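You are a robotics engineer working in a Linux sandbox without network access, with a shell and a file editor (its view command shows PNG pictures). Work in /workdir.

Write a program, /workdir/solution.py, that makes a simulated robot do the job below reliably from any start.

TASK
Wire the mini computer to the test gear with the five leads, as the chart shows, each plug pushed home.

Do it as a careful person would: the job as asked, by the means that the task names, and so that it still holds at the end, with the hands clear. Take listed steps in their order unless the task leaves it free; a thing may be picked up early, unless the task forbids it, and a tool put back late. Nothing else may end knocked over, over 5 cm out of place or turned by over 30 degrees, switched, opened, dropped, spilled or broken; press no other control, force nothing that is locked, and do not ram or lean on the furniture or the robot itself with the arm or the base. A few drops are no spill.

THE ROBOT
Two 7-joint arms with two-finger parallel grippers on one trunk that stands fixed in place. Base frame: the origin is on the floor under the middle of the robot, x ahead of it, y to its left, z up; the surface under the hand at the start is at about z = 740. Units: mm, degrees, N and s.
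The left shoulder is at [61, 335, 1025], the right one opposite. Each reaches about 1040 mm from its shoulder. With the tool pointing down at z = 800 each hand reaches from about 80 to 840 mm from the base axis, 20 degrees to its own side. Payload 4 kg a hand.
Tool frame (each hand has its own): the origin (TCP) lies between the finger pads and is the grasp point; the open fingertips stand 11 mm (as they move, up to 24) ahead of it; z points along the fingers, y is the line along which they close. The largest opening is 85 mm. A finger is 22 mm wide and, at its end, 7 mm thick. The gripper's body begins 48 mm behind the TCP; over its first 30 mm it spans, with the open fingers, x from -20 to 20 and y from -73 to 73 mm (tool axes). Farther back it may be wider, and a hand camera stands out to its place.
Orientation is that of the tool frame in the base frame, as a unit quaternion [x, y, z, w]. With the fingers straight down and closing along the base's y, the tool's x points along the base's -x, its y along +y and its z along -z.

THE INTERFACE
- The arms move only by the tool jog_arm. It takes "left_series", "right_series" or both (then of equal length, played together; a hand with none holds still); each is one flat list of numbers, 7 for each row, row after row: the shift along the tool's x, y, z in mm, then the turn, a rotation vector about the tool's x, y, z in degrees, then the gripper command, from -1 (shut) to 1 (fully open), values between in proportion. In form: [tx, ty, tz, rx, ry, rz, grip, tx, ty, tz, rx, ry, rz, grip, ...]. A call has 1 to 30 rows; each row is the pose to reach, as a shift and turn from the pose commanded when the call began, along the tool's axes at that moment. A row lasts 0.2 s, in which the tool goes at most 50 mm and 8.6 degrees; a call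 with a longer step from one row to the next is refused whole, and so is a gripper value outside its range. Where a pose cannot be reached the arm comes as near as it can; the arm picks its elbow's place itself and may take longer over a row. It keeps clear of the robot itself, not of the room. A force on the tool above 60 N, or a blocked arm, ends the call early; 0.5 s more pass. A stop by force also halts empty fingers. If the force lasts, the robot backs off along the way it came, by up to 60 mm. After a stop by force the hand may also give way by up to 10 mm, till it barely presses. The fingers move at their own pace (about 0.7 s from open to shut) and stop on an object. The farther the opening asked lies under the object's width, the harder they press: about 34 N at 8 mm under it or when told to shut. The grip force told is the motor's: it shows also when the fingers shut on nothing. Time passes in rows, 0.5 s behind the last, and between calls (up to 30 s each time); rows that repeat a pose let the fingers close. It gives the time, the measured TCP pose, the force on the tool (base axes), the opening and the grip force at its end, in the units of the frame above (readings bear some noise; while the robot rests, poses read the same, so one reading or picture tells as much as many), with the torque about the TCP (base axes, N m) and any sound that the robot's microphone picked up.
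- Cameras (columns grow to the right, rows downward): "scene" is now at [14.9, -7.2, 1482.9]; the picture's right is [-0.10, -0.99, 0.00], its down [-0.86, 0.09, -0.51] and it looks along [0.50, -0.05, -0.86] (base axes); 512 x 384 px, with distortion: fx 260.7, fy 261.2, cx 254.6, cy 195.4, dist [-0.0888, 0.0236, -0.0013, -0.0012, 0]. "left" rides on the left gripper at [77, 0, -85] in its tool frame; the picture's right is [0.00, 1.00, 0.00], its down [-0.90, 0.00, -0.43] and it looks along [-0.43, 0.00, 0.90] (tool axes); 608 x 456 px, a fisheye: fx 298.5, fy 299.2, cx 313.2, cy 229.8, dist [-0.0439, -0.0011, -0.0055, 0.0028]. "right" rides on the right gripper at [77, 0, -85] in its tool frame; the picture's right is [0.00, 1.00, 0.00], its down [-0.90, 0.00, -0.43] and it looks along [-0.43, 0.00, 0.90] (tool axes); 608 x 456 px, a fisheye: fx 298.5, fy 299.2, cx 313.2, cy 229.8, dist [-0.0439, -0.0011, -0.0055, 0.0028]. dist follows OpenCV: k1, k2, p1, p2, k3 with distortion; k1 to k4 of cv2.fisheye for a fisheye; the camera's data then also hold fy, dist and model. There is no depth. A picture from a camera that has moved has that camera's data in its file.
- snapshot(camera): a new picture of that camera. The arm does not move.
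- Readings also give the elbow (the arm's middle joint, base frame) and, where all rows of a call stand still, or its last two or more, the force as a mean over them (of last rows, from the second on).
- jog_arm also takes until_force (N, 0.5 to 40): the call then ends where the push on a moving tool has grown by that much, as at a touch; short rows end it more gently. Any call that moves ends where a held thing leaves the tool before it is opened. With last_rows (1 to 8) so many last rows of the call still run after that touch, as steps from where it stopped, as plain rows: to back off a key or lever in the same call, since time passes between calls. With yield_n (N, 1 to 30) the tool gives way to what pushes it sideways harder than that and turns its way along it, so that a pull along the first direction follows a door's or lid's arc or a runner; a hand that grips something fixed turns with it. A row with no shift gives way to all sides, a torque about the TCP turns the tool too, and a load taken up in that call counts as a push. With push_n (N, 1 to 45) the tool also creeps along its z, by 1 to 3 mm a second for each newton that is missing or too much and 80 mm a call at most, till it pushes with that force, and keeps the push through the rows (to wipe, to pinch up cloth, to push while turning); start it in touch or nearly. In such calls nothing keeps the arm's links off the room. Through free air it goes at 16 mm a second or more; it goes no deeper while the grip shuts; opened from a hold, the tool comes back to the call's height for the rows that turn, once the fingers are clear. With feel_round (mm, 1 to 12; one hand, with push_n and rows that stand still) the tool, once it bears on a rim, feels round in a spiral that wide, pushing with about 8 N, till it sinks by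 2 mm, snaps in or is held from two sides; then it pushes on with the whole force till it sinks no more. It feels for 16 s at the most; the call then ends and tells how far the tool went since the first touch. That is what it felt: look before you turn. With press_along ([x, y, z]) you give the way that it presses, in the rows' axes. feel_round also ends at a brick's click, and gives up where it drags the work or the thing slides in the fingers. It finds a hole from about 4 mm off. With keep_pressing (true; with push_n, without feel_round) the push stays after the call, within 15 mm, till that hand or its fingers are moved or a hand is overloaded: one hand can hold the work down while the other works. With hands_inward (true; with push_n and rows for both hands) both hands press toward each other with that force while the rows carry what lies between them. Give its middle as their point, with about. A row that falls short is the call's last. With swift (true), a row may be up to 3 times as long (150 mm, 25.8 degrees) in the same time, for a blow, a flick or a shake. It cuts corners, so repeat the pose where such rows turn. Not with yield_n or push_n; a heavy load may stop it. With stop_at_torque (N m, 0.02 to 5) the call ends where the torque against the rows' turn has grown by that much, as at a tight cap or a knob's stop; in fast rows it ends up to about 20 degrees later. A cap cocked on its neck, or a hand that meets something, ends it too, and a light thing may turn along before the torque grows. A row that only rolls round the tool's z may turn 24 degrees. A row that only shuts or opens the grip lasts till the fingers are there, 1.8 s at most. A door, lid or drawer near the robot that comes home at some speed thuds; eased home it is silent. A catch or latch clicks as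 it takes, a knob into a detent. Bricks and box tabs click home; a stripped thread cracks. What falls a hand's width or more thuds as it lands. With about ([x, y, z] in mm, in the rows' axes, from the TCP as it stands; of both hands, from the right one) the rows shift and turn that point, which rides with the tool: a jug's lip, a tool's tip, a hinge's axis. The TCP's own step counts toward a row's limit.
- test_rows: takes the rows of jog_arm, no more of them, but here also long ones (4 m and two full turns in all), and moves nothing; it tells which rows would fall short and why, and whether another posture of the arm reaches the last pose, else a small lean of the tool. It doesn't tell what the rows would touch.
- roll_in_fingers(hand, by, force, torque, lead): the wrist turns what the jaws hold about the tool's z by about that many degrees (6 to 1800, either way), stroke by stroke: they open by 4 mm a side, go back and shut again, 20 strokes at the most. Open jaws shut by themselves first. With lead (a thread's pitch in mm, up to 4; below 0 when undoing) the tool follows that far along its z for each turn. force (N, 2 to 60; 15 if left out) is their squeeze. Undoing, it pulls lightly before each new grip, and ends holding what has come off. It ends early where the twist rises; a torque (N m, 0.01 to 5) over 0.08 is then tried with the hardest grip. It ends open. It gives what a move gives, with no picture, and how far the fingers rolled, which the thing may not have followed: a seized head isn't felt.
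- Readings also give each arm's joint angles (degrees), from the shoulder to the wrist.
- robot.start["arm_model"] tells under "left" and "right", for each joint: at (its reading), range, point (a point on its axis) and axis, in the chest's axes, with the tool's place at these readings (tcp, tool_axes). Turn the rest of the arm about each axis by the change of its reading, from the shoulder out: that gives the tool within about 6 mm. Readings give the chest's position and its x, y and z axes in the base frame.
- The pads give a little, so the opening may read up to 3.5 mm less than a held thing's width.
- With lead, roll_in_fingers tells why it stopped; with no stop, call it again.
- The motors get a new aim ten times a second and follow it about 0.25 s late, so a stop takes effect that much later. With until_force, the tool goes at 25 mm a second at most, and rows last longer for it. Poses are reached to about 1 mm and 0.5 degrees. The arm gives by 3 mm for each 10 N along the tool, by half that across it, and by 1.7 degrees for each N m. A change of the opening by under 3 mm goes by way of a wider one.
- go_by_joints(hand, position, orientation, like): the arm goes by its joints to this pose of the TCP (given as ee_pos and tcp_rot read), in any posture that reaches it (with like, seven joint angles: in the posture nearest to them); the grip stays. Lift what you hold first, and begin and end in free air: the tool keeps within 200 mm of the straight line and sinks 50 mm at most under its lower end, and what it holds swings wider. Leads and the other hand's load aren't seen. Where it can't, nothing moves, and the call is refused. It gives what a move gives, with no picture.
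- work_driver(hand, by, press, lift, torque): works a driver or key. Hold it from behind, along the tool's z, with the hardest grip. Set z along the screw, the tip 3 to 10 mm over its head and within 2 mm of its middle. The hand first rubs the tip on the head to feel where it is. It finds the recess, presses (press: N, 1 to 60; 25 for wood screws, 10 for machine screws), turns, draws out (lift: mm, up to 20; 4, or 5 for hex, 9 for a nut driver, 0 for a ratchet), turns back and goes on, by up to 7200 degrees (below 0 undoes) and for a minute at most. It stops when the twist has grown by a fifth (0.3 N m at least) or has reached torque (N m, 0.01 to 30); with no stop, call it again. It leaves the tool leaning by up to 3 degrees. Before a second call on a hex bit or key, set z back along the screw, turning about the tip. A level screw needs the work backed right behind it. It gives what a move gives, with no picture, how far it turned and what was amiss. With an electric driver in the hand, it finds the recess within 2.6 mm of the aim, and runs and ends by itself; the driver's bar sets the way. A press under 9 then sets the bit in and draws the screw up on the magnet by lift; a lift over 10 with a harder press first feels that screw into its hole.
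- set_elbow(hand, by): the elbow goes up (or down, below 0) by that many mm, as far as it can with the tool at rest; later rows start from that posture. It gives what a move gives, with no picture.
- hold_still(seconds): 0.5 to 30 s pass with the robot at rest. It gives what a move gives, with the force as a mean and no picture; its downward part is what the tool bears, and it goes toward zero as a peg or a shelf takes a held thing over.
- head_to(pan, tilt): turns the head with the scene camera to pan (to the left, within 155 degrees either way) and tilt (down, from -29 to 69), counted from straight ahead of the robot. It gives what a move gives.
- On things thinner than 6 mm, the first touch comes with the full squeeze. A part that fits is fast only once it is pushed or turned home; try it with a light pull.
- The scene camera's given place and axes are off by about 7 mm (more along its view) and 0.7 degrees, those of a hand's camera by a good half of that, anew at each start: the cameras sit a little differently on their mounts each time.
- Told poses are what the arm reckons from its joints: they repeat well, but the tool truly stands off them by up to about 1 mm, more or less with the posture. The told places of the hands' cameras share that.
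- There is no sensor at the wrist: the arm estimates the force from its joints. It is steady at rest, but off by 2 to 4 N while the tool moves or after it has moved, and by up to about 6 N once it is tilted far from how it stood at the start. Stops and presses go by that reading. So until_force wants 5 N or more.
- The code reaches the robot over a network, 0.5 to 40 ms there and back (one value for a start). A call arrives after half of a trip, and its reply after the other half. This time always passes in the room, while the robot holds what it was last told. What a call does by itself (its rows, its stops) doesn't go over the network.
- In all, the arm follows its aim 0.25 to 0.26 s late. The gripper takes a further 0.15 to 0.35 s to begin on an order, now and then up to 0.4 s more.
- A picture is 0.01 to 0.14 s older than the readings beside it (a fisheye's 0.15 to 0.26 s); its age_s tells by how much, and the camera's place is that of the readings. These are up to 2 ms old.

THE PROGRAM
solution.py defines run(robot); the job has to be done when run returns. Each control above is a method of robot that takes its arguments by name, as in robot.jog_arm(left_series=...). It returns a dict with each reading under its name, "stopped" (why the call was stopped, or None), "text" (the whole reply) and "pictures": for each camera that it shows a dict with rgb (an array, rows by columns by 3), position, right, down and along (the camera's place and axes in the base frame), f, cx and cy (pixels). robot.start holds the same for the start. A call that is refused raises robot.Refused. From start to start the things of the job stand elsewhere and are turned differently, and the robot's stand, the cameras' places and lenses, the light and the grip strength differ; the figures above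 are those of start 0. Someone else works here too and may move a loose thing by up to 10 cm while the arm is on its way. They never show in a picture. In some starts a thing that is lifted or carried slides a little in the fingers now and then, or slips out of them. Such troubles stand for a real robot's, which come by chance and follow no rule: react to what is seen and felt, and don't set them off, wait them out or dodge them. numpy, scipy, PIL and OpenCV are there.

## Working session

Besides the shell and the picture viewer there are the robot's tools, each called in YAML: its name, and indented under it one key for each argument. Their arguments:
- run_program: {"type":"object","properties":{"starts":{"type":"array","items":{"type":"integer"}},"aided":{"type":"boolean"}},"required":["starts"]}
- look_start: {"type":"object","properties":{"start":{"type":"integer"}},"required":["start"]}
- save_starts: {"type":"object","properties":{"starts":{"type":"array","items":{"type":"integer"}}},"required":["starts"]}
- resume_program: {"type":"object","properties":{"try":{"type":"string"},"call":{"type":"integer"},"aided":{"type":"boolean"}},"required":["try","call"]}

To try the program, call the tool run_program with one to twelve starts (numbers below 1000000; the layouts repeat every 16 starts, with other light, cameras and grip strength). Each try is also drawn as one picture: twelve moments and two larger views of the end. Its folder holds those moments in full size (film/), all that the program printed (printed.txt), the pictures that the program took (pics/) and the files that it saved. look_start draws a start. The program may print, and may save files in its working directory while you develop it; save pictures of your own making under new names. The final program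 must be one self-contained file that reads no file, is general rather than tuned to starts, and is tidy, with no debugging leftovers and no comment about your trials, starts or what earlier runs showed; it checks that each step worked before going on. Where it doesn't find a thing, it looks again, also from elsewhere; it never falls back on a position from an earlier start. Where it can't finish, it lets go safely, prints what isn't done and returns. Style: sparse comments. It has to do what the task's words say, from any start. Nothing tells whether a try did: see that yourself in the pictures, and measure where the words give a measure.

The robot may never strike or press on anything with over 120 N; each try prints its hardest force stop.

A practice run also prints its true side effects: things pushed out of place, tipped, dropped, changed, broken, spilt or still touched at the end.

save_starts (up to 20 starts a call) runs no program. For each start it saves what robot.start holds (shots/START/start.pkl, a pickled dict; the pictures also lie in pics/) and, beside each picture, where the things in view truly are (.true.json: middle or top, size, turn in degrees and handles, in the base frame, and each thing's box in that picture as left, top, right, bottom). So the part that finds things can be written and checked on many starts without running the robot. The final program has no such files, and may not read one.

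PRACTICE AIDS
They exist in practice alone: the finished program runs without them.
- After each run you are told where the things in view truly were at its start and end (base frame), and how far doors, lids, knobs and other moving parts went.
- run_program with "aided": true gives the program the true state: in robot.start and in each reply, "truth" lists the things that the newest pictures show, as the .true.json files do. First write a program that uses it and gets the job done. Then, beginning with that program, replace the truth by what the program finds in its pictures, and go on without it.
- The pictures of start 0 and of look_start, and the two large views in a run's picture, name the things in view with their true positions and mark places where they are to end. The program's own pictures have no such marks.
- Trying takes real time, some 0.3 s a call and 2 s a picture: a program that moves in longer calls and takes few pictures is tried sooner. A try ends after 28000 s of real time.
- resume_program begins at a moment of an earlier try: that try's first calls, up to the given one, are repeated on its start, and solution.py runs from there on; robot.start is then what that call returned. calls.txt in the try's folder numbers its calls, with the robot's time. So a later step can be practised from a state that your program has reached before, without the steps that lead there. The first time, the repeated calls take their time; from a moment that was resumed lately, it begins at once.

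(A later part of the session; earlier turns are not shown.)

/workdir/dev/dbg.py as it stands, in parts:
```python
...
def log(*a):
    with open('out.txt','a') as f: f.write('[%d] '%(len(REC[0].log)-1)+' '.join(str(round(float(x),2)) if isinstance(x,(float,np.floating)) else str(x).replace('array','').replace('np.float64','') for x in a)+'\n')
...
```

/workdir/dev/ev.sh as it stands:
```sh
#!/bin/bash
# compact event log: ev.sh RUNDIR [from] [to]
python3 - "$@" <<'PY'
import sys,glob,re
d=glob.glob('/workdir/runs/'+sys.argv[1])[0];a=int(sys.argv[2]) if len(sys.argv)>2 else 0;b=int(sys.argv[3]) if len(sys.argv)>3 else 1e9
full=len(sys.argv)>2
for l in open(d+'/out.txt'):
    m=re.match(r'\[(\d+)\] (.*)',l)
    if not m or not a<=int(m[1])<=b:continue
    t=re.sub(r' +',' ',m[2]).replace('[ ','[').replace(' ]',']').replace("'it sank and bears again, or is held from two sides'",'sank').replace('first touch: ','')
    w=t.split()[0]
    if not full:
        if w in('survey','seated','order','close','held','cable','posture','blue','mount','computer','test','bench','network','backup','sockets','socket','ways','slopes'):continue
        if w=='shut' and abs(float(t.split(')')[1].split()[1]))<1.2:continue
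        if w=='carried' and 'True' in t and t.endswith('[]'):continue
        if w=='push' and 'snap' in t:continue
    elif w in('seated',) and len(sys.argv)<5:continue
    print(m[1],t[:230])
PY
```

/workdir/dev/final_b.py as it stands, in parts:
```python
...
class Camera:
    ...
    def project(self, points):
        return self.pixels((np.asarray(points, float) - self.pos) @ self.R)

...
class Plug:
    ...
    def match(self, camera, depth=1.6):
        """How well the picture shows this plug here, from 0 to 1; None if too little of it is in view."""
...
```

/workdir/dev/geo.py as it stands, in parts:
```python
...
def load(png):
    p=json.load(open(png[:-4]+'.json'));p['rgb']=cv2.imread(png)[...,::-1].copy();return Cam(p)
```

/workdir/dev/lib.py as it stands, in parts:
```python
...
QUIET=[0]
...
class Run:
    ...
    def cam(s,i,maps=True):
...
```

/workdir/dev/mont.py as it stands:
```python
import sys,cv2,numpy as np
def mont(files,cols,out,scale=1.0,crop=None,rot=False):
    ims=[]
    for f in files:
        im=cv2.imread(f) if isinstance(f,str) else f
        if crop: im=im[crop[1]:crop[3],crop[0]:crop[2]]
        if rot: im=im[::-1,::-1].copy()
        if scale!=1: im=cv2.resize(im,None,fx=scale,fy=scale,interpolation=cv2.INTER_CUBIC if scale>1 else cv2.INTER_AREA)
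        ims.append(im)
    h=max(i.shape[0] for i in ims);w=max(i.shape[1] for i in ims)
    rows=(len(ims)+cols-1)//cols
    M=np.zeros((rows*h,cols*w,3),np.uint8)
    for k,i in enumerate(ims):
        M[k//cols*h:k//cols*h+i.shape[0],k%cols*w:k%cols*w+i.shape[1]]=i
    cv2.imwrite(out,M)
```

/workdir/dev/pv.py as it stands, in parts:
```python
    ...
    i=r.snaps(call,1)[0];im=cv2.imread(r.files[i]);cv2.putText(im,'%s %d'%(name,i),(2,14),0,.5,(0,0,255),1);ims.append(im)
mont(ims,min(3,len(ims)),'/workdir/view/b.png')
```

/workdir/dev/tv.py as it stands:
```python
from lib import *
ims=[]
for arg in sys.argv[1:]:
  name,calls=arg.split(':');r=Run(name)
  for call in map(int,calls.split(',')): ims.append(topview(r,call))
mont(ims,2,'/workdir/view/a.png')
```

```bash
cd /workdir/dev && python3 - <<'E'
import pickle,numpy as np
np.set_printoptions(precision=1,suppress=True,linewidth=200)
L=pickle.load(open('/workdir/runs/033_start401/log.pkl','rb'))
for i,(n,kw,r) in enumerate(L):
    if r.get('stopped') and 'as much as' not in r['stopped']:
        print(i,n,r['stopped'])
        for j in range(i-3,i+3):
            n,kw,r=L[j]
            side='left' if 'left_series' in kw else 'right'
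            print(j,n,[k for k in kw],len(kw.get(side+'_series',[]))//7,r.get('time_s'),r.get(side+'_ee_pos'),r.get(side+'_wrist_force'),r.get(side+'_width'),r.get(side+'_joint angles'),r.get(side+'_elbow'))
        print(L[i][2]['text'][-900:])
E
./ev.sh 033_start401 | grep -vE ' (gap|push 18|pinched [23]|drawn True|TOUCH)' | cut -c1-170
```

```text
51 jog_arm stopped in row 3 (right hand): it sank and bears again, or is held from two sides; the commanded pose is now the measured one
48 jog_arm ['right_series'] 24 96.7 [481.6, 52.4, 801.0] [2.8, 0.7, -1.9] 9.6 [13.0, 67.9, -68.7, 80.3, -112.5, -74.0, -86.4] [440.1, -251.9, 1189.0]
49 snapshot ['camera'] 0 None None None None None None
50 jog_arm ['right_series'] 4 98.0 [494.9, 53.4, 801.3] [1.8, -0.1, 0.7] 9.6 [13.4, 68.4, -68.2, 77.5, -112.7, -75.0, -84.1] [441.0, -249.1, 1185.0]
51 jog_arm ['right_series', 'push_n', 'press_along', 'about', 'feel_round'] 3 102.3 [513.2, 53.9, 800.6] [0.4, 0.9, -1.2] 9.6 [13.7, 69.5, -67.9, 72.9, -113.8, -76.3, -79.7] [442.9, -245.9, 1178.0]
52 jog_arm ['right_series', 'push_n', 'press_along', 'about'] 3 103.4 [513.7, 54.1, 800.7] [-18.3, -5.8, 4.3] 9.9 [14.1, 70.0, -67.9, 71.0, -114.8, -77.6, -77.9] [444.0, -242.9, 1174.0]
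53 jog_arm ['right_series'] 1 105.4 [513.7, 54.0, 800.6] [0.9, -0.1, -0.5] 17.7 [14.1, 69.9, -67.8, 71.2, -114.8, -77.5, -78.0] [442.9, -243.1, 1174.9]
eft_moment: [0.33, 0.1, -0.09]
left_width: 85.3
left_gripper_force: 0.0
left_joint angles: [-68.4, 44.9, -85.8, 102.1, 45.9, 78.7, 152.6]
left_elbow: [157.1, 606.1, 1327.2]
right_ee_pos: [513.2, 53.9, 800.6]
right_tcp_rot: [-0.002, 1.0, -0.003, 0.025]
right_wrist_force: [0.4, 0.9, -1.2]
right_mean force: [-4.31, -0.11, -1.42]
right_moment: [-0.35, 0.07, -0.27]
right_width: 9.6
right_gripper_force: 33.4
right_joint angles: [13.7, 69.5, -67.9, 72.9, -113.8, -76.3, -79.7]
right_elbow: [442.9, -245.9, 1178.0]
right joints allow a turn about the tool's z of: [130.0, -260.0]
the right tool went since the first touch: [6.4, 0.1, 0.2]
chest position: [-0.3, 0.0, 1024.7]
chest axes: [[1.0, 0.0, 0.0], [0.0, 1.0, 0.0], [0.0, 0.0, 1.0]]
head pan, tilt: [7.9, 61.1]
heard: snap
stopped in row 3 (right hand): it sank and bears again, or is held from two sides; the commanded pose is now the measured one
84 jog_arm stopped in row 3 (right hand): it sank and bears again, or is held from two sides; the commanded pose is now the measured one
81 jog_arm ['right_series'] 20 157.2 [475.9, -241.4, 799.1] [1.8, -0.2, -0.8] 9.9 [-25.2, 49.2, -60.6, 123.0, 82.7, 46.3, 90.0] [340.8, -471.9, 1304.0]
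82 snapshot ['camera'] 0 None None None None None None
83 jog_arm ['right_series'] 4 158.6 [490.5, -242.7, 798.9] [0.6, -0.9, -1.1] 9.9 [-25.5, 50.1, -60.3, 120.5, 81.5, 46.6, 93.6] [345.0, -475.0, 1299.0]
84 jog_arm ['right_series', 'push_n', 'press_along', 'about', 'feel_round'] 3 162.9 [510.7, -242.1, 798.7] [2.1, -1.1, -2.4] 9.9 [-25.2, 51.6, -60.1, 115.9, 78.1, 48.0, 99.2] [351.8, -476.0, 1289.8]
85 jog_arm ['right_series', 'push_n', 'press_along', 'about'] 3 164.0 [511.2, -241.6, 798.4] [-19.1, -2.0, 4.7] 9.9 [-25.1, 52.3, -60.4, 114.3, 75.8, 49.1, 101.9] [355.0, -477.9, 1286.9]
86 jog_arm ['right_series'] 1 165.9 [511.0, -241.6, 798.4] [1.8, 1.7, -0.8] 17.7 [-25.1, 52.1, -60.4, 114.4, 75.7, 49.1, 101.9] [353.9, -477.0, 1288.0]
oment: [-0.04, 0.17, -0.06]
left_width: 85.3
left_gripper_force: 0.0
left_joint angles: [-68.5, 44.9, -85.8, 102.1, 45.8, 78.4, 152.8]
left_elbow: [157.0, 606.0, 1327.0]
right_ee_pos: [510.7, -242.1, 798.7]
right_tcp_rot: [-0.003, 0.993, -0.001, 0.122]
right_wrist_force: [2.1, -1.1, -2.4]
right_mean force: [-3.97, -0.06, -0.27]
right_moment: [-0.05, 0.12, -0.13]
right_width: 9.9
right_gripper_force: 33.7
right_joint angles: [-25.2, 51.6, -60.1, 115.9, 78.1, 48.0, 99.2]
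right_elbow: [351.8, -476.0, 1289.8]
right joints allow a turn about the tool's z of: [360.0, -80.0]
the right tool went since the first touch: [6.4, 0.1, -0.3]
chest position: [-0.3, 0.0, 1024.7]
chest axes: [[1.0, 0.0, 0.0], [0.0, 1.0, 0.0], [0.0, 0.0, 1.0]]
head pan, tilt: [7.9, 61.1]
heard: snap
stopped in row 3 (right hand): it sank and bears again, or is held from two sides; the commanded pose is now the measured one
116 jog_arm stopped in row 3 (left hand): it sank and bears again, or is held from two sides; the commanded pose is now the measured one
113 snapshot ['camera'] 0 None None None None None None
114 jog_arm ['left_series'] 4 202.4 [500.3, 91.7, 800.9] [-0.6, -1.0, 1.7] 16.8 [12.6, 42.6, -29.1, 103.1, 43.6, 37.6, 111.1] [336.9, 274.0, 1337.1]
115 jog_arm ['left_series'] 3 203.6 [499.2, 92.9, 799.8] [0.5, -0.6, -0.6] 16.8 [12.7, 42.5, -29.0, 103.4, 43.8, 37.3, 110.9] [336.9, 274.0, 1337.1]
116 jog_arm ['left_series', 'push_n', 'press_along', 'about', 'feel_round'] 3 207.0 [511.1, 92.1, 800.7] [-2.1, -0.1, -1.0] 16.8 [11.5, 43.8, -30.1, 100.6, 43.0, 39.4, 113.7] [343.9, 278.0, 1330.8]
117 jog_arm ['left_series', 'push_n', 'press_along', 'about'] 3 208.1 [511.5, 92.0, 801.0] [-17.6, 1.5, 2.9] 16.8 [11.1, 44.4, -30.8, 99.4, 42.1, 41.0, 114.9] [348.0, 280.0, 1328.0]
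118 jog_arm ['left_series'] 1 209.9 [511.5, 92.0, 801.0] [-1.1, 0.3, -2.5] 24.9 [11.2, 44.3, -30.7, 99.5, 42.2, 40.9, 114.7] [347.1, 279.8, 1328.1]
7]
left_moment: [0.02, -0.29, 0.03]
left_width: 16.8
left_gripper_force: 33.1
left_joint angles: [11.5, 43.8, -30.1, 100.6, 43.0, 39.4, 113.7]
left_elbow: [343.9, 278.0, 1330.8]
right_ee_pos: [387.8, -244.9, 959.8]
right_tcp_rot: [0.0, 1.0, -0.001, -0.001]
right_wrist_force: [0.7, 0.1, -1.2]
right_mean force: [1.48, -0.36, -0.34]
right_moment: [-0.22, -0.01, -0.13]
right_width: 85.3
right_gripper_force: 0.1
right_joint angles: [-41.7, 37.7, -87.6, 110.9, 39.9, 72.3, 120.4]
right_elbow: [241.0, -506.0, 1361.9]
left joints allow a turn about the tool's z of: [80.0, -360.0]
the left tool went since the first touch: [6.7, 0.0, 0.3]
chest position: [-0.3, 0.0, 1024.7]
chest axes: [[1.0, 0.0, 0.0], [0.0, 1.0, 0.0], [0.0, 0.0, 1.0]]
head pan, tilt: [7.9, 61.1]
heard: snap
stopped in row 3 (left hand): it sank and bears again, or is held from two sides; the commanded pose is now the measured one
223 jog_arm stopped in row 3 (right hand): it sank and bears again, or is held from two sides; the commanded pose is now the measured one
220 jog_arm ['right_series'] 17 377.6 [482.5, -145.4, 798.9] [2.0, 0.5, -0.4] 16.8 [-15.0, 61.2, -71.8, 110.9, -101.9, -64.0, -90.7] [410.9, -434.0, 1233.0]
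221 snapshot ['camera'] 0 None None None None None None
222 jog_arm ['right_series'] 4 379.0 [497.4, -144.7, 801.0] [1.4, 0.8, 0.2] 16.8 [-14.5, 61.5, -71.3, 108.0, -102.8, -64.7, -88.0] [412.8, -431.0, 1231.1]
223 jog_arm ['right_series', 'push_n', 'press_along', 'about', 'feel_round'] 3 382.6 [511.9, -144.9, 800.2] [0.8, -0.2, -0.3] 16.8 [-14.3, 62.2, -70.7, 104.5, -104.5, -65.3, -84.0] [415.0, -431.0, 1227.0]
224 jog_arm ['right_series', 'push_n', 'press_along', 'about'] 3 383.7 [512.2, -144.6, 801.0] [-18.7, -2.9, 4.0] 16.8 [-14.1, 62.5, -70.7, 102.9, -106.1, -66.2, -82.0] [417.1, -429.1, 1224.0]
225 jog_arm ['right_series'] 1 385.5 [512.1, -144.6, 801.1] [0.3, 1.1, -0.3] 24.9 [-14.0, 62.3, -70.6, 103.0, -106.2, -66.0, -82.1] [416.0, -429.2, 1225.0]
 [0.01, 0.05, -0.1]
left_width: 85.3
left_gripper_force: 0.1
left_joint angles: [-67.3, 55.6, -97.6, 102.2, -125.2, -89.3, -36.9]
left_elbow: [180.9, 652.2, 1268.0]
right_ee_pos: [511.9, -144.9, 800.2]
right_tcp_rot: [-0.002, 0.997, -0.002, 0.079]
right_wrist_force: [0.8, -0.2, -0.3]
right_mean force: [-4.73, -0.51, -1.09]
right_moment: [-0.14, 0.24, -0.17]
right_width: 16.8
right_gripper_force: 33.6
right_joint angles: [-14.3, 62.2, -70.7, 104.5, -104.5, -65.3, -84.0]
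right_elbow: [415.0, -431.0, 1227.0]
right joints allow a turn about the tool's z of: [140.0, -260.0]
the right tool went since the first touch: [6.2, 0.0, 0.4]
chest position: [-0.3, 0.0, 1024.7]
chest axes: [[1.0, 0.0, 0.0], [0.0, 1.0, 0.0], [0.0, 0.0, 1.0]]
head pan, tilt: [7.9, 61.1]
heard: snap
stopped in row 3 (right hand): it sank and bears again, or is held from two sides; the commanded pose is now the measured one
284 jog_arm stopped in row 3 (left hand): the force on the tool passed its limit at 60 N (the readings are from after the stop); the commanded pose is now the measured one
281 jog_arm ['left_series'] 5 472.7 [473.2, 76.7, 765.3] [-0.5, 0.4, -0.3] 14.5 [-3.7, 66.6, -66.7, 96.7, -112.8, -66.2, -107.0] [442.1, 364.1, 1197.1]
282 jog_arm ['left_series'] 2 474.2 [473.4, 75.7, 765.2] [0.3, -0.6, -0.3] 2.0 [-3.5, 66.5, -66.6, 96.9, -112.6, -66.0, -107.4] [442.0, 362.0, 1198.0]
283 jog_arm ['left_series'] 3 475.3 [473.4, 75.7, 765.2] [-0.1, -0.5, -0.9] 2.0 [-3.5, 66.5, -66.6, 96.9, -112.6, -66.0, -107.4] [442.0, 362.0, 1198.0]
284 jog_arm ['left_series', 'until_force'] 14 477.1 [476.4, 75.4, 792.1] [0.3, 0.5, -2.4] 2.0 [-4.0, 63.8, -68.0, 96.0, -115.3, -67.7, -106.1] [432.9, 364.9, 1216.1]
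285 jog_arm ['left_series'] 1 478.2 [476.2, 75.3, 791.9] [1.2, -1.0, 0.7] 18.0 [-3.9, 63.8, -68.1, 96.1, -115.2, -67.7, -105.7] [433.7, 365.3, 1215.9]
286 jog_arm ['left_series'] 3 479.3 [476.2, 75.3, 791.9] [1.1, -0.2, 0.7] 18.0 [-3.9, 63.8, -68.1, 96.1, -115.2, -67.7, -105.7] [433.7, 365.3, 1215.9]
ce: [0.3, 0.5, -2.4]
left_moment: [0.0, -0.03, -0.14]
left_width: 2.0
left_gripper_force: 33.8
left_joint angles: [-4.0, 63.8, -68.0, 96.0, -115.3, -67.7, -106.1]
left_elbow: [432.9, 364.9, 1216.1]
right_ee_pos: [388.6, -294.4, 960.5]
right_tcp_rot: [-0.003, 1.0, -0.002, 0.002]
right_wrist_force: [1.7, -0.8, -0.2]
right_moment: [-0.09, 0.28, -0.03]
right_width: 84.7
right_gripper_force: 0.1
right_joint angles: [-49.4, 48.5, -99.6, 112.4, -131.5, -82.3, -63.4]
right_elbow: [253.0, -573.8, 1308.0]
left joints allow a turn about the tool's z of: [290.0, -110.0]
chest position: [-0.3, 0.0, 1024.7]
chest axes: [[1.0, 0.0, 0.0], [0.0, 1.0, 0.0], [0.0, 0.0, 1.0]]
head pan, tilt: [7.9, 61.1]
heard: pop
stops so far: 1, the hardest at 60 N
stopped in row 3 (left hand): the force on the tool passed its limit at 60 N (the readings are from after the stop); the commanded pose is now the measured one
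388 jog_arm stopped in row 3 (left hand): it sank and bears again, or is held from two sides; the commanded pose is now the measured one
385 jog_arm ['left_series', 'until_force'] 20 649.6 [483.1, -17.9, 800.1] [2.2, -0.9, -0.6] 15.7 [26.6, 47.2, -27.7, 91.5, 39.8, 44.9, 105.9] [336.9, 198.0, 1313.0]
386 snapshot ['camera'] 0 None None None None None None
387 jog_arm ['left_series'] 4 651.0 [497.4, -17.6, 800.5] [-0.1, -0.5, -0.2] 15.7 [25.3, 48.1, -28.2, 89.7, 39.8, 45.2, 108.2] [344.0, 203.3, 1307.9]
388 jog_arm ['left_series', 'push_n', 'press_along', 'about', 'feel_round'] 3 657.1 [511.3, -18.8, 800.7] [-1.3, -0.5, -0.5] 15.1 [23.3, 49.4, -29.5, 87.1, 38.9, 46.3, 111.1] [354.0, 210.1, 1300.9]
389 jog_arm ['left_series', 'push_n', 'press_along', 'about'] 3 658.2 [511.7, -18.8, 801.0] [-16.7, 2.8, 4.7] 15.1 [23.0, 50.0, -30.1, 85.8, 38.2, 47.8, 112.4] [357.0, 210.0, 1298.0]
390 jog_arm ['left_series'] 1 659.7 [511.7, -18.8, 801.1] [1.3, -0.3, -0.8] 23.2 [23.0, 49.9, -30.1, 86.0, 38.3, 47.6, 112.2] [357.0, 211.1, 1297.9]
]
left_width: 15.1
left_gripper_force: 34.0
left_joint angles: [23.3, 49.4, -29.5, 87.1, 38.9, 46.3, 111.1]
left_elbow: [354.0, 210.1, 1300.9]
right_ee_pos: [388.6, -328.2, 960.4]
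right_tcp_rot: [0.0, 1.0, 0.0, 0.0]
right_wrist_force: [0.3, -1.4, -1.3]
right_mean force: [0.73, -0.58, -0.52]
right_moment: [0.35, -0.06, -0.18]
right_width: 85.3
right_gripper_force: 0.1
right_joint angles: [-55.7, 48.2, -99.5, 112.6, -132.0, -81.8, -57.3]
right_elbow: [223.9, -593.0, 1310.0]
left joints allow a turn about the tool's z of: [80.0, -360.0]
the left tool went since the first touch: [10.5, 0.3, 0.0]
chest position: [-0.3, 0.0, 1024.7]
chest axes: [[1.0, 0.0, 0.0], [0.0, 1.0, 0.0], [0.0, 0.0, 1.0]]
head pan, tilt: [7.9, 61.1]
heard: snap
stops so far: 1, the hardest at 60 N
stopped in row 3 (left hand): it sank and bears again, or is held from two sides; the commanded pose is now the measured one
420 jog_arm stopped in row 3 (left hand): it sank and bears again, or is held from two sides; the commanded pose is now the measured one
417 snapshot ['camera'] 0 None None None None None None
418 jog_arm ['left_series'] 4 695.8 [499.4, 130.4, 798.3] [1.3, -0.2, -0.9] 14.8 [-6.1, 51.1, -53.9, 106.4, 65.4, 49.9, 98.3] [380.9, 372.0, 1293.1]
419 jog_arm ['left_series'] 3 696.9 [498.3, 130.1, 799.4] [2.2, -0.8, 0.3] 14.8 [-6.1, 50.9, -54.0, 106.5, 65.2, 49.9, 98.2] [381.0, 372.1, 1293.8]
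420 jog_arm ['left_series', 'push_n', 'press_along', 'about', 'feel_round'] 3 700.8 [511.6, 129.8, 799.3] [-1.2, 0.3, -1.5] 14.8 [-6.4, 52.3, -54.3, 103.2, 63.5, 51.7, 102.0] [386.9, 374.0, 1286.1]
421 jog_arm ['left_series', 'push_n', 'press_along', 'about'] 3 701.9 [512.0, 129.8, 799.6] [-16.9, 2.5, 3.6] 14.8 [-6.4, 52.8, -54.6, 102.1, 62.5, 52.7, 103.5] [389.0, 375.1, 1282.9]
422 jog_arm ['left_series'] 1 703.4 [511.9, 129.8, 799.7] [0.5, -0.8, -0.8] 22.9 [-6.3, 52.6, -54.5, 102.3, 62.5, 52.6, 103.3] [388.0, 375.0, 1284.0]
left_width: 14.8
left_gripper_force: 33.4
left_joint angles: [-6.4, 52.3, -54.3, 103.2, 63.5, 51.7, 102.0]
left_elbow: [386.9, 374.0, 1286.1]
right_ee_pos: [426.9, -200.5, 959.5]
right_tcp_rot: [0.0, 1.0, -0.001, 0.001]
right_wrist_force: [0.4, -0.8, 0.8]
right_mean force: [0.32, -1.5, -0.13]
right_moment: [-0.04, 0.07, 0.03]
right_width: 85.3
right_gripper_force: 0.1
right_joint angles: [-29.8, 45.6, -87.2, 102.8, -133.2, -79.2, -67.4]
right_elbow: [311.0, -487.1, 1324.1]
left joints allow a turn about the tool's z of: [80.0, -360.0]
the left tool went since the first touch: [6.1, 0.0, 0.2]
chest position: [-0.3, 0.0, 1024.7]
chest axes: [[1.0, 0.0, 0.0], [0.0, 1.0, 0.0], [0.0, 0.0, 1.0]]
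head pan, tilt: [7.9, 61.1]
heard: snap
stops so far: 1, the hardest at 60 N
stopped in row 3 (left hand): it sank and bears again, or is held from two sides; the commanded pose is now the measured one
448 jog_arm stopped in row 3 (left hand): it sank and bears again, or is held from two sides; the commanded pose is now the measured one
445 jog_arm ['left_series'] 22 732.1 [485.4, 167.9, 799.5] [1.5, -0.6, -1.0] 21.2 [-4.4, 42.6, -41.2, 112.5, 57.4, 37.5, 105.2] [340.0, 358.0, 1338.1]
446 snapshot ['camera'] 0 None None None None None None
447 jog_arm ['left_series'] 4 733.5 [500.5, 168.6, 799.5] [-0.4, -2.3, 0.7] 21.2 [-4.7, 43.9, -41.6, 109.5, 56.4, 39.6, 107.7] [347.1, 359.9, 1331.3]
448 jog_arm ['left_series', 'push_n', 'press_along', 'about', 'feel_round'] 3 737.0 [512.0, 168.2, 799.6] [-1.7, -0.9, -1.0] 21.2 [-5.8, 45.4, -42.8, 106.7, 54.9, 41.4, 111.4] [354.9, 367.0, 1323.0]
449 jog_arm ['left_series', 'push_n', 'press_along', 'about'] 3 738.1 [512.3, 168.2, 799.9] [-17.7, 1.8, 4.8] 21.2 [-6.1, 46.0, -43.3, 105.6, 53.8, 42.8, 112.8] [357.0, 369.3, 1319.9]
450 jog_arm ['left_series'] 1 739.6 [512.3, 168.2, 800.1] [-2.0, 0.8, 0.4] 28.7 [-6.0, 45.9, -43.3, 105.8, 53.9, 42.7, 112.7] [357.0, 369.0, 1321.0]
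idth: 21.2
left_gripper_force: 34.0
left_joint angles: [-5.8, 45.4, -42.8, 106.7, 54.9, 41.4, 111.4]
left_elbow: [354.9, 367.0, 1323.0]
right_ee_pos: [426.5, -200.2, 960.7]
right_tcp_rot: [-0.001, 1.0, -0.002, -0.001]
right_wrist_force: [0.5, -1.3, -1.3]
right_mean force: [1.06, -1.63, -0.62]
right_moment: [0.16, 0.13, -0.08]
right_width: 85.3
right_gripper_force: 0.0
right_joint angles: [-29.7, 45.0, -86.6, 102.4, -134.0, -79.1, -66.7]
right_elbow: [309.0, -484.9, 1327.1]
left joints allow a turn about the tool's z of: [70.0, -360.0]
the left tool went since the first touch: [6.2, 0.5, 0.2]
chest position: [-0.3, 0.0, 1024.7]
chest axes: [[1.0, 0.0, 0.0], [0.0, 1.0, 0.0], [0.0, 0.0, 1.0]]
head pan, tilt: [7.9, 61.1]
heard: snap
stops so far: 1, the hardest at 60 N
stopped in row 3 (left hand): it sank and bears again, or is held from two sides; the commanded pose is now the measured one
475 jog_arm stopped in row 3 (left hand): it sank and bears again, or is held from two sides; the commanded pose is now the measured one
472 jog_arm ['left_series', 'until_force'] 22 773.0 [484.1, 324.6, 800.7] [2.3, 0.3, 0.7] 21.2 [-19.8, 34.5, -28.3, 124.4, 62.4, 18.4, 119.2] [280.0, 416.1, 1373.0]
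473 snapshot ['camera'] 0 None None None None None None
474 jog_arm ['left_series'] 4 774.4 [498.6, 325.4, 800.3] [-0.1, 0.1, -0.6] 21.2 [-21.1, 35.9, -29.8, 121.9, 60.8, 19.8, 121.2] [285.9, 424.1, 1367.1]
475 jog_arm ['left_series', 'push_n', 'press_along', 'about', 'feel_round'] 3 777.6 [510.6, 325.0, 800.2] [1.2, -0.7, -3.8] 21.2 [-22.6, 37.8, -32.5, 118.8, 58.1, 23.1, 124.7] [292.9, 434.1, 1359.9]
476 jog_arm ['left_series', 'push_n', 'press_along', 'about'] 3 778.8 [511.0, 325.1, 800.6] [-16.5, -1.4, 3.8] 21.2 [-23.6, 38.5, -34.3, 117.5, 56.3, 25.4, 126.9] [295.0, 439.7, 1355.8]
477 jog_arm ['left_series'] 1 780.7 [511.1, 325.2, 800.7] [0.3, -1.3, -3.0] 28.7 [-23.6, 38.4, -34.3, 117.7, 56.4, 25.3, 126.9] [294.1, 440.2, 1357.1]
dth: 21.2
left_gripper_force: 34.0
left_joint angles: [-22.6, 37.8, -32.5, 118.8, 58.1, 23.1, 124.7]
left_elbow: [292.9, 434.1, 1359.9]
right_ee_pos: [426.7, -200.3, 959.5]
right_tcp_rot: [-0.001, 1.0, 0.002, 0.001]
right_wrist_force: [1.6, -1.5, -0.1]
right_mean force: [0.84, -0.5, -0.41]
right_moment: [-0.17, -0.02, -0.07]
right_width: 85.3
right_gripper_force: 0.0
right_joint angles: [-30.1, 44.8, -86.4, 102.9, -134.1, -78.2, -66.4]
right_elbow: [306.8, -486.1, 1327.9]
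left joints allow a turn about the tool's z of: [60.0, -360.0]
the left tool went since the first touch: [6.8, -0.2, 0.2]
chest position: [-0.3, 0.0, 1024.7]
chest axes: [[1.0, 0.0, 0.0], [0.0, 1.0, 0.0], [0.0, 0.0, 1.0]]
head pan, tilt: [7.9, 61.1]
heard: snap
stops so far: 1, the hardest at 60 N
stopped in row 3 (left hand): it sank and bears again, or is held from two sides; the commanded pose is now the measured one
505 jog_arm stopped in row 3 (left hand): it sank and bears again, or is held from two sides; the commanded pose is now the measured one
502 jog_arm ['left_series', 'until_force'] 22 816.4 [486.7, 443.5, 800.8] [1.2, 0.1, 1.0] 10.7 [-54.7, 49.8, -58.6, 115.1, 66.4, 42.8, 136.7] [237.1, 593.9, 1301.1]
503 snapshot ['camera'] 0 None None None None None None
504 jog_arm ['left_series'] 4 817.7 [500.3, 443.8, 799.5] [0.8, 0.7, -0.9] 10.7 [-53.5, 50.9, -58.4, 112.8, 66.1, 43.7, 138.0] [245.2, 595.1, 1294.1]
505 jog_arm ['left_series', 'push_n', 'press_along', 'about', 'feel_round'] 3 821.1 [511.6, 443.2, 799.0] [0.3, 0.3, -0.5] 10.7 [-52.0, 52.0, -58.4, 109.8, 64.4, 45.9, 139.8] [254.9, 593.9, 1288.2]
506 jog_arm ['left_series', 'push_n', 'press_along', 'about'] 3 822.2 [512.6, 443.2, 798.2] [-17.5, -1.6, 5.8] 10.7 [-51.5, 52.7, -58.5, 108.3, 63.0, 47.7, 141.2] [260.1, 594.0, 1284.0]
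507 jog_arm ['left_series'] 1 823.7 [512.6, 443.2, 798.2] [-0.5, -1.6, 0.9] 18.3 [-51.5, 52.6, -58.5, 108.4, 62.9, 47.6, 141.2] [259.8, 594.1, 1284.9]
 10.7
left_gripper_force: 33.4
left_joint angles: [-52.0, 52.0, -58.4, 109.8, 64.4, 45.9, 139.8]
left_elbow: [254.9, 593.9, 1288.2]
right_ee_pos: [426.6, -200.2, 960.5]
right_tcp_rot: [-0.001, 1.0, 0.0, 0.0]
right_wrist_force: [1.2, -1.0, -1.2]
right_mean force: [1.08, -1.35, -1.53]
right_moment: [-0.04, -0.02, -0.28]
right_width: 85.3
right_gripper_force: 0.1
right_joint angles: [-29.9, 44.4, -85.9, 102.6, -134.5, -78.3, -66.1]
right_elbow: [306.1, -484.1, 1330.2]
left joints allow a turn about the tool's z of: [40.0, -360.0]
the left tool went since the first touch: [6.1, -0.1, 0.1]
chest position: [-0.3, 0.0, 1024.7]
chest axes: [[1.0, -0.0001, 0.0], [0.0001, 1.0, 0.0], [0.0, 0.0, 1.0]]
head pan, tilt: [7.9, 61.1]
heard: snap
stops so far: 1, the hardest at 60 N
stopped in row 3 (left hand): it sank and bears again, or is held from two sides; the commanded pose is now the measured one
534 jog_arm stopped in row 3 (left hand): it sank and bears again, or is held from two sides; the commanded pose is now the measured one
531 jog_arm ['left_series', 'until_force'] 22 865.4 [488.0, 206.0, 798.6] [1.8, -0.4, 1.1] 10.7 [-16.0, 47.1, -52.5, 114.0, 66.1, 44.2, 102.6] [350.9, 421.1, 1314.9]
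532 snapshot ['camera'] 0 None None None None None None
533 jog_arm ['left_series'] 4 866.8 [501.4, 206.4, 799.5] [-1.4, 0.8, -1.3] 10.7 [-16.8, 48.1, -53.0, 111.7, 65.3, 44.8, 105.7] [355.0, 427.0, 1309.1]
534 jog_arm ['left_series', 'push_n', 'press_along', 'about', 'feel_round'] 3 869.9 [512.2, 206.4, 799.3] [-1.1, -0.3, 0.1] 10.7 [-16.9, 49.4, -53.3, 109.0, 63.7, 46.5, 108.8] [359.9, 429.0, 1302.0]
535 jog_arm ['left_series', 'push_n', 'press_along', 'about'] 3 871.0 [512.5, 206.4, 799.6] [-17.4, -0.1, 7.3] 10.7 [-16.9, 49.9, -53.7, 107.9, 62.4, 47.8, 110.4] [363.1, 429.9, 1299.2]
536 jog_arm ['left_series'] 1 872.5 [512.5, 206.5, 799.7] [0.0, -0.3, 1.0] 18.8 [-16.9, 49.8, -53.7, 108.0, 62.5, 47.7, 110.4] [361.8, 430.2, 1300.0]
dth: 10.7
left_gripper_force: 33.7
left_joint angles: [-16.9, 49.4, -53.3, 109.0, 63.7, 46.5, 108.8]
left_elbow: [359.9, 429.0, 1302.0]
right_ee_pos: [426.2, -200.3, 960.5]
right_tcp_rot: [-0.001, 1.0, 0.0, -0.001]
right_wrist_force: [0.3, -1.9, -0.7]
right_mean force: [-0.05, -0.73, -0.74]
right_moment: [0.04, -0.14, -0.06]
right_width: 85.3
right_gripper_force: 0.1
right_joint angles: [-29.9, 44.2, -85.7, 102.6, -134.8, -78.0, -65.9]
right_elbow: [305.1, -484.1, 1330.9]
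left joints allow a turn about the tool's z of: [70.0, -360.0]
the left tool went since the first touch: [6.7, -0.1, 0.1]
chest position: [-0.3, 0.0, 1024.7]
chest axes: [[1.0, 0.0, 0.0], [0.0, 1.0, 0.0], [0.0, 0.0, 1.0]]
head pan, tilt: [7.9, 61.1]
heard: snap
stops so far: 1, the hardest at 60 N
stopped in row 3 (left hand): it sank and bears again, or is held from two sides; the commanded pose is now the measured one
36 PLUG computer SOUND right [491. -132. 745.] 79
64 PLUG test speaker INPUT right [505. -46. 745.] -34
79  back 30.0 30.0
98 PLUG computer USB left [307. 71. 744.] 71
110  back 26.0 26.0
129 PLUG backup drive USB right [365. 78. 745.] 90
161 PLUG backup drive USB right [369. 112. 744.] 75
173 PLUG backup drive USB right [370. 112. 744.] 75
185 PULL usb left 28.6 37.0 [328. 33.] [312. 27.] [(([340., -61.]), -72)]
208 PLUG backup drive USB right [394. 34. 744.] 22
218  back 24.0 24.0
236 PULL net left -8.14 45 [416. 10.] [292. -19.] [(([457., 136.]), 50), (([420., 148.]), 50)]
245  drawn False {'until_force': 8} 2.3 [2.6 -1.6 -0.9] ['the force on the tool changed by as much as was asked']
275 PULL usb left -30.0 40 [472. 75.] [392. 15.] []
284  drawn False {'until_force': 8} 2.0 [0.3 0.5 -2.4] ['heard: pop', 'stops so far: 1, the hardest at 60 N', 'the force on the tool passed its limit at 60 N (the reading
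338 PLUG computer USB left [508. 99. 744.] 27
355  carried True {} [1.2 0.3 0.5] ['stops so far: 1, the hardest at 60 N']
358  push 14 0 [6.7 0.3 4.8] [-7. 0.5 -3.7] ['[6.1, 0.6, 4.4]', 'stops so far: 1, the hardest at 60 N']
372 PLUG network switch TEST left [489. 147. 746.] 53
385  carried True {'until_force': 8} [2.2 -0.9 -0.6] ['stops so far: 1, the hardest at 60 N']
401 PLUG computer NET left [431. 155. 746.] 44
416  carried True {} [2.5 0.3 -0.9] ['stops so far: 1, the hardest at 60 N']
433 PLUG computer VIDEO left [359. 291. 746.] 73
443  back 22.25 22.25
445  carried True {} [1.5 -0.6 -1.] ['stops so far: 1, the hardest at 60 N']
461 PLUG test screen VIDEO left [317. 303. 745.] 73
472  carried True {'until_force': 8} [2.3 0.3 0.7] ['stops so far: 1, the hardest at 60 N']
489 PLUG bench supply MINI left [347. 523. 745.] 72
502  carried True {'until_force': 8} [1.2 0.1 1.] ['stops so far: 1, the hardest at 60 N']
519 PLUG computer POWER left [389. 511. 745.] 72
531  carried True {'until_force': 8} [1.8 -0.4 1.1] ['stops so far: 1, the hardest at 60 N']
```

```bash
cd /workdir/dev && ./ev.sh 033_start418 | grep -E 'sound|SOUND|speaker|FAILED|WEDGED' | cut -c1-170; grep -h WEDGED ../runs/033*/out.txt; python3 - <<'E'
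import glob,re,collections,numpy as np
D=collections.defaultdict(list)
for f in sorted(glob.glob('/workdir/runs/033_*/out.txt')):
    for l in open(f):
        m=re.match(r'\[(\d+)\]  gap (.*?) (-?[\d.]+) (-?[\d.]+) (-?[\d.]+)',l)
        if m:D[m[2]].append((float(m[3]),float(m[4]),float(m[5]),f[23:26],m[1]))
for k,v in D.items():
    a=np.array([x[:3] for x in v]);s=a[:,0]+.4*abs(a[:,1]);i=np.argmax(s)
    print('%-20s n%d gap %.1f..%.1f skew %.1f..%.1f max %.2f'%(k,len(v),a[:,0].min(),a[:,0].max(),a[:,1].min(),a[:,1].max(),s.max()),v[i])
E
```

```text
36 PULL sound left 7.02 45 [413. -355.] [231. -368.] [(([397., -213.]), 50), (([364., -218.]), 50)]
431 PLUG computer SOUND right [393. -22. 745.] 30
452  gap computer SOUND -1.1 0.1 0.95 
461 PLUG test speaker INPUT right [389. -171. 745.] -23
480  gap test speaker INPUT -0.45 0.67 0.85 
572 TOUCH test speaker INPUT 9.6 True
603 TOUCH computer SOUND 9.9 True
computer SOUND       n12 gap -2.7..0.3 skew -1.2..1.7 max 0.51 (-0.18, 1.72, 0.86, '431', '106')
test speaker INPUT   n12 gap -3.4..-0.5 skew -0.2..1.7 max -0.18 (-0.45, 0.67, 0.85, '418', '480')
computer USB         n13 gap -2.2..1.9 skew -0.9..2.1 max 2.13 (1.92, -0.52, 0.77, '401', '120')
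backup drive USB     n12 gap -2.4..-1.0 skew -1.6..2.1 max -0.42 (-1.0, -1.44, 0.76, '401', '227')
network switch TEST  n12 gap -2.2..2.2 skew -0.5..2.0 max 2.42 (2.22, -0.49, 0.83, '401', '392')
computer NET         n12 gap -3.2..2.0 skew -1.1..3.0 max 2.10 (2.05, -0.12, 0.69, '401', '424')
computer VIDEO       n12 gap -3.7..0.2 skew -2.7..1.7 max 0.43 (0.25, -0.46, 0.79, '401', '452')
test screen VIDEO    n12 gap -2.9..0.9 skew -0.4..0.8 max 1.00 (0.92, 0.2, 0.88, '401', '479')
bench supply MINI    n12 gap -2.7..1.6 skew -0.9..1.6 max 1.69 (1.63, -0.15, 0.28, '431', '386')
computer POWER       n12 gap -2.7..0.7 skew -0.7..0.6 max 1.00 (0.7, -0.74, 0.28, '431', '415')
```

```bash
cd /workdir/dev && ./ev.sh 033_start401 236 340 x | grep -vE '^[0-9]+ +(sockets|slopes|order|survey)' | cut -c1-200; python3 tv.py 033_start401:236,256,275,297,338
```

```text
236  seated usb(0.4 -0.0 0.74) sound(-0.2 -0.3 0.85) usb(0.1 -0.3 0.74) sound(-0.3 0.8 0.98)
236  ways []
236 PULL net left -8.14 45 [416. 10.] [292. -19.] [(([457., 136.]), 50), (([420., 148.]), 50)]
239  cable -1.5
244  pinched 2.3 [1. 0.1 -0.2]
245  drawn False {'until_force': 8} 2.3 [2.6 -1.6 -0.9] ['the force on the tool changed by as much as was asked']
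256  seated usb(0.0 -3.7 0.22) sound(0.8 -0.3 0.85) usb(-0.7 -0.3 0.75) sound(-1.3 0.7 0.96)
264 TOUCH computer USB 0.0 False
275  seated sound(0.8 -0.2 0.84) usb(0.0 -0.7 0.73) sound(-0.4 0.3 0.95)
275  ways []
275 PULL usb left -30.0 40 [472. 75.] [392. 15.] []
278  cable 0.0
283  pinched 2.0 [-0.1 -0.5 -0.9]
284  drawn False {'until_force': 8} 2.0 [0.3 0.5 -2.4] ['heard: pop', 'stops so far: 1, the hardest at 60 N', 'the force on the tool passed its limit at 60 N (the readings are from after the stop)']
295  seated sound(-0.5 -1.1 0.83) usb(0.3 0.4 0.75) sound(0.0 1.5 0.97)
302 TOUCH backup drive USB 17.1 True
303  push 18 0 [7.6 0.5 0.7] [-17.3 -3.9 6.6] ['stops so far: 1, the hardest at 60 N']
313 TOUCH computer SOUND 9.6 True
314  push 18 0 [11.1 -0.3 0.5] [-17.7 3.4 4.9] ['stops so far: 1, the hardest at 60 N']
325 TOUCH test speaker INPUT 9.9 True
326  push 18 0 [12. 0.8 0.1] [-18.5 -1.7 3.6] ['stops so far: 1, the hardest at 60 N']
338  seated sound(0.2 -0.3 0.84) usb(0.0 -0.4 0.72) sound(-0.2 0.5 0.96)
338  ways [(-14, 'computer USB', [508.0, 99.0])]
338 PLUG computer USB left [508. 99. 744.] 27
```

View /workdir/view/a.png

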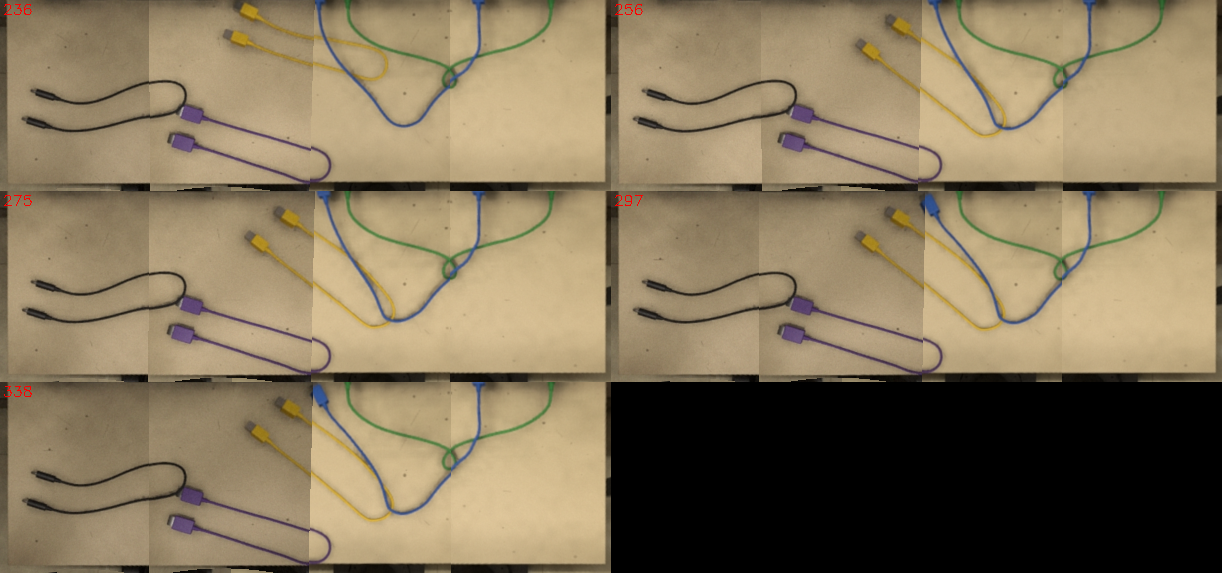

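```bash
cd /workdir/dev && cat > t63.py <<'E'
from lib import *
QUIET[0]=1
r=Run('033_start401');ims=[]
for i in sorted(r.files):
    if 228<=i<=297:
        c=r.cam(i,False)
        P=np.array([515,92,765.])
        if np.linalg.norm(c.pos-P)>330:continue
        u=c.project(P);k=300/(2*55*c.f[0]/np.linalg.norm(c.pos-P))
        M=np.array([[-k,0,150+k*u[0]],[0,-k,150+k*u[1]]])
        a=cv2.warpAffine(c.rgb[...,::-1].copy(),M,(300,300),flags=cv2.INTER_CUBIC);cv2.putText(a,str(i),(2,14),0,.5,(0,0,255),1);ims.append(a)
mont(ims,4,'/workdir/view/b.png')
E
python3 t63.py; python3 - <<'E'
import pickle
L=pickle.load(open('/workdir/runs/033_start401/log.pkl','rb'))
for j in list(range(244,248))+list(range(257,268)):
    n,kw,r=L[j]
    if n!='jog_arm':continue
    side='left' if 'left_series' in kw else 'right'
    print(j,side,r[side+'_ee_pos'],r[side+'_wrist_force'],r[side+'_width'],[l for l in r['text'].split('\n') if 'heard' in l])
E
```

```text
244 left [415.8, 9.3, 765.4] [1.0, 0.1, -0.2] 2.3 []
245 left [340.3, 13.1, 810.8] [2.6, -1.6, -0.9] 2.3 []
246 left [340.2, 12.6, 810.8] [4.4, -0.6, -0.7] 19.1 []
247 left [340.1, 12.6, 810.8] [4.7, -0.8, -0.7] 19.1 []
257 right [387.8, -218.1, 960.0] [1.0, -0.3, -1.0] 84.7 []
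258 left [511.6, 92.6, 850.3] [1.6, 0.7, -1.1] 26.1 []
259 left [508.0, 92.2, 849.0] [1.2, -0.5, -2.4] 26.1 []
260 left [507.0, 91.4, 816.2] [0.2, -0.4, 0.0] 26.1 []
261 left [510.3, 92.1, 801.2] [-0.3, -1.2, 2.8] 26.4 []
262 left [510.3, 92.2, 801.1] [-0.1, -1.8, 2.7] 26.1 []
263 left [511.5, 91.8, 802.0] [0.9, -2.4, 3.8] 0.0 []
264 left [511.5, 91.8, 802.0] [0.9, -2.1, 3.8] 0.0 []
265 left [512.0, 91.9, 802.5] [2.1, -0.1, 1.2] 25.5 []
266 left [511.9, 91.9, 802.4] [1.5, -0.5, 1.8] 26.1 []
267 left [510.9, 92.2, 850.5] [-0.4, -2.2, -1.1] 26.1 []
```

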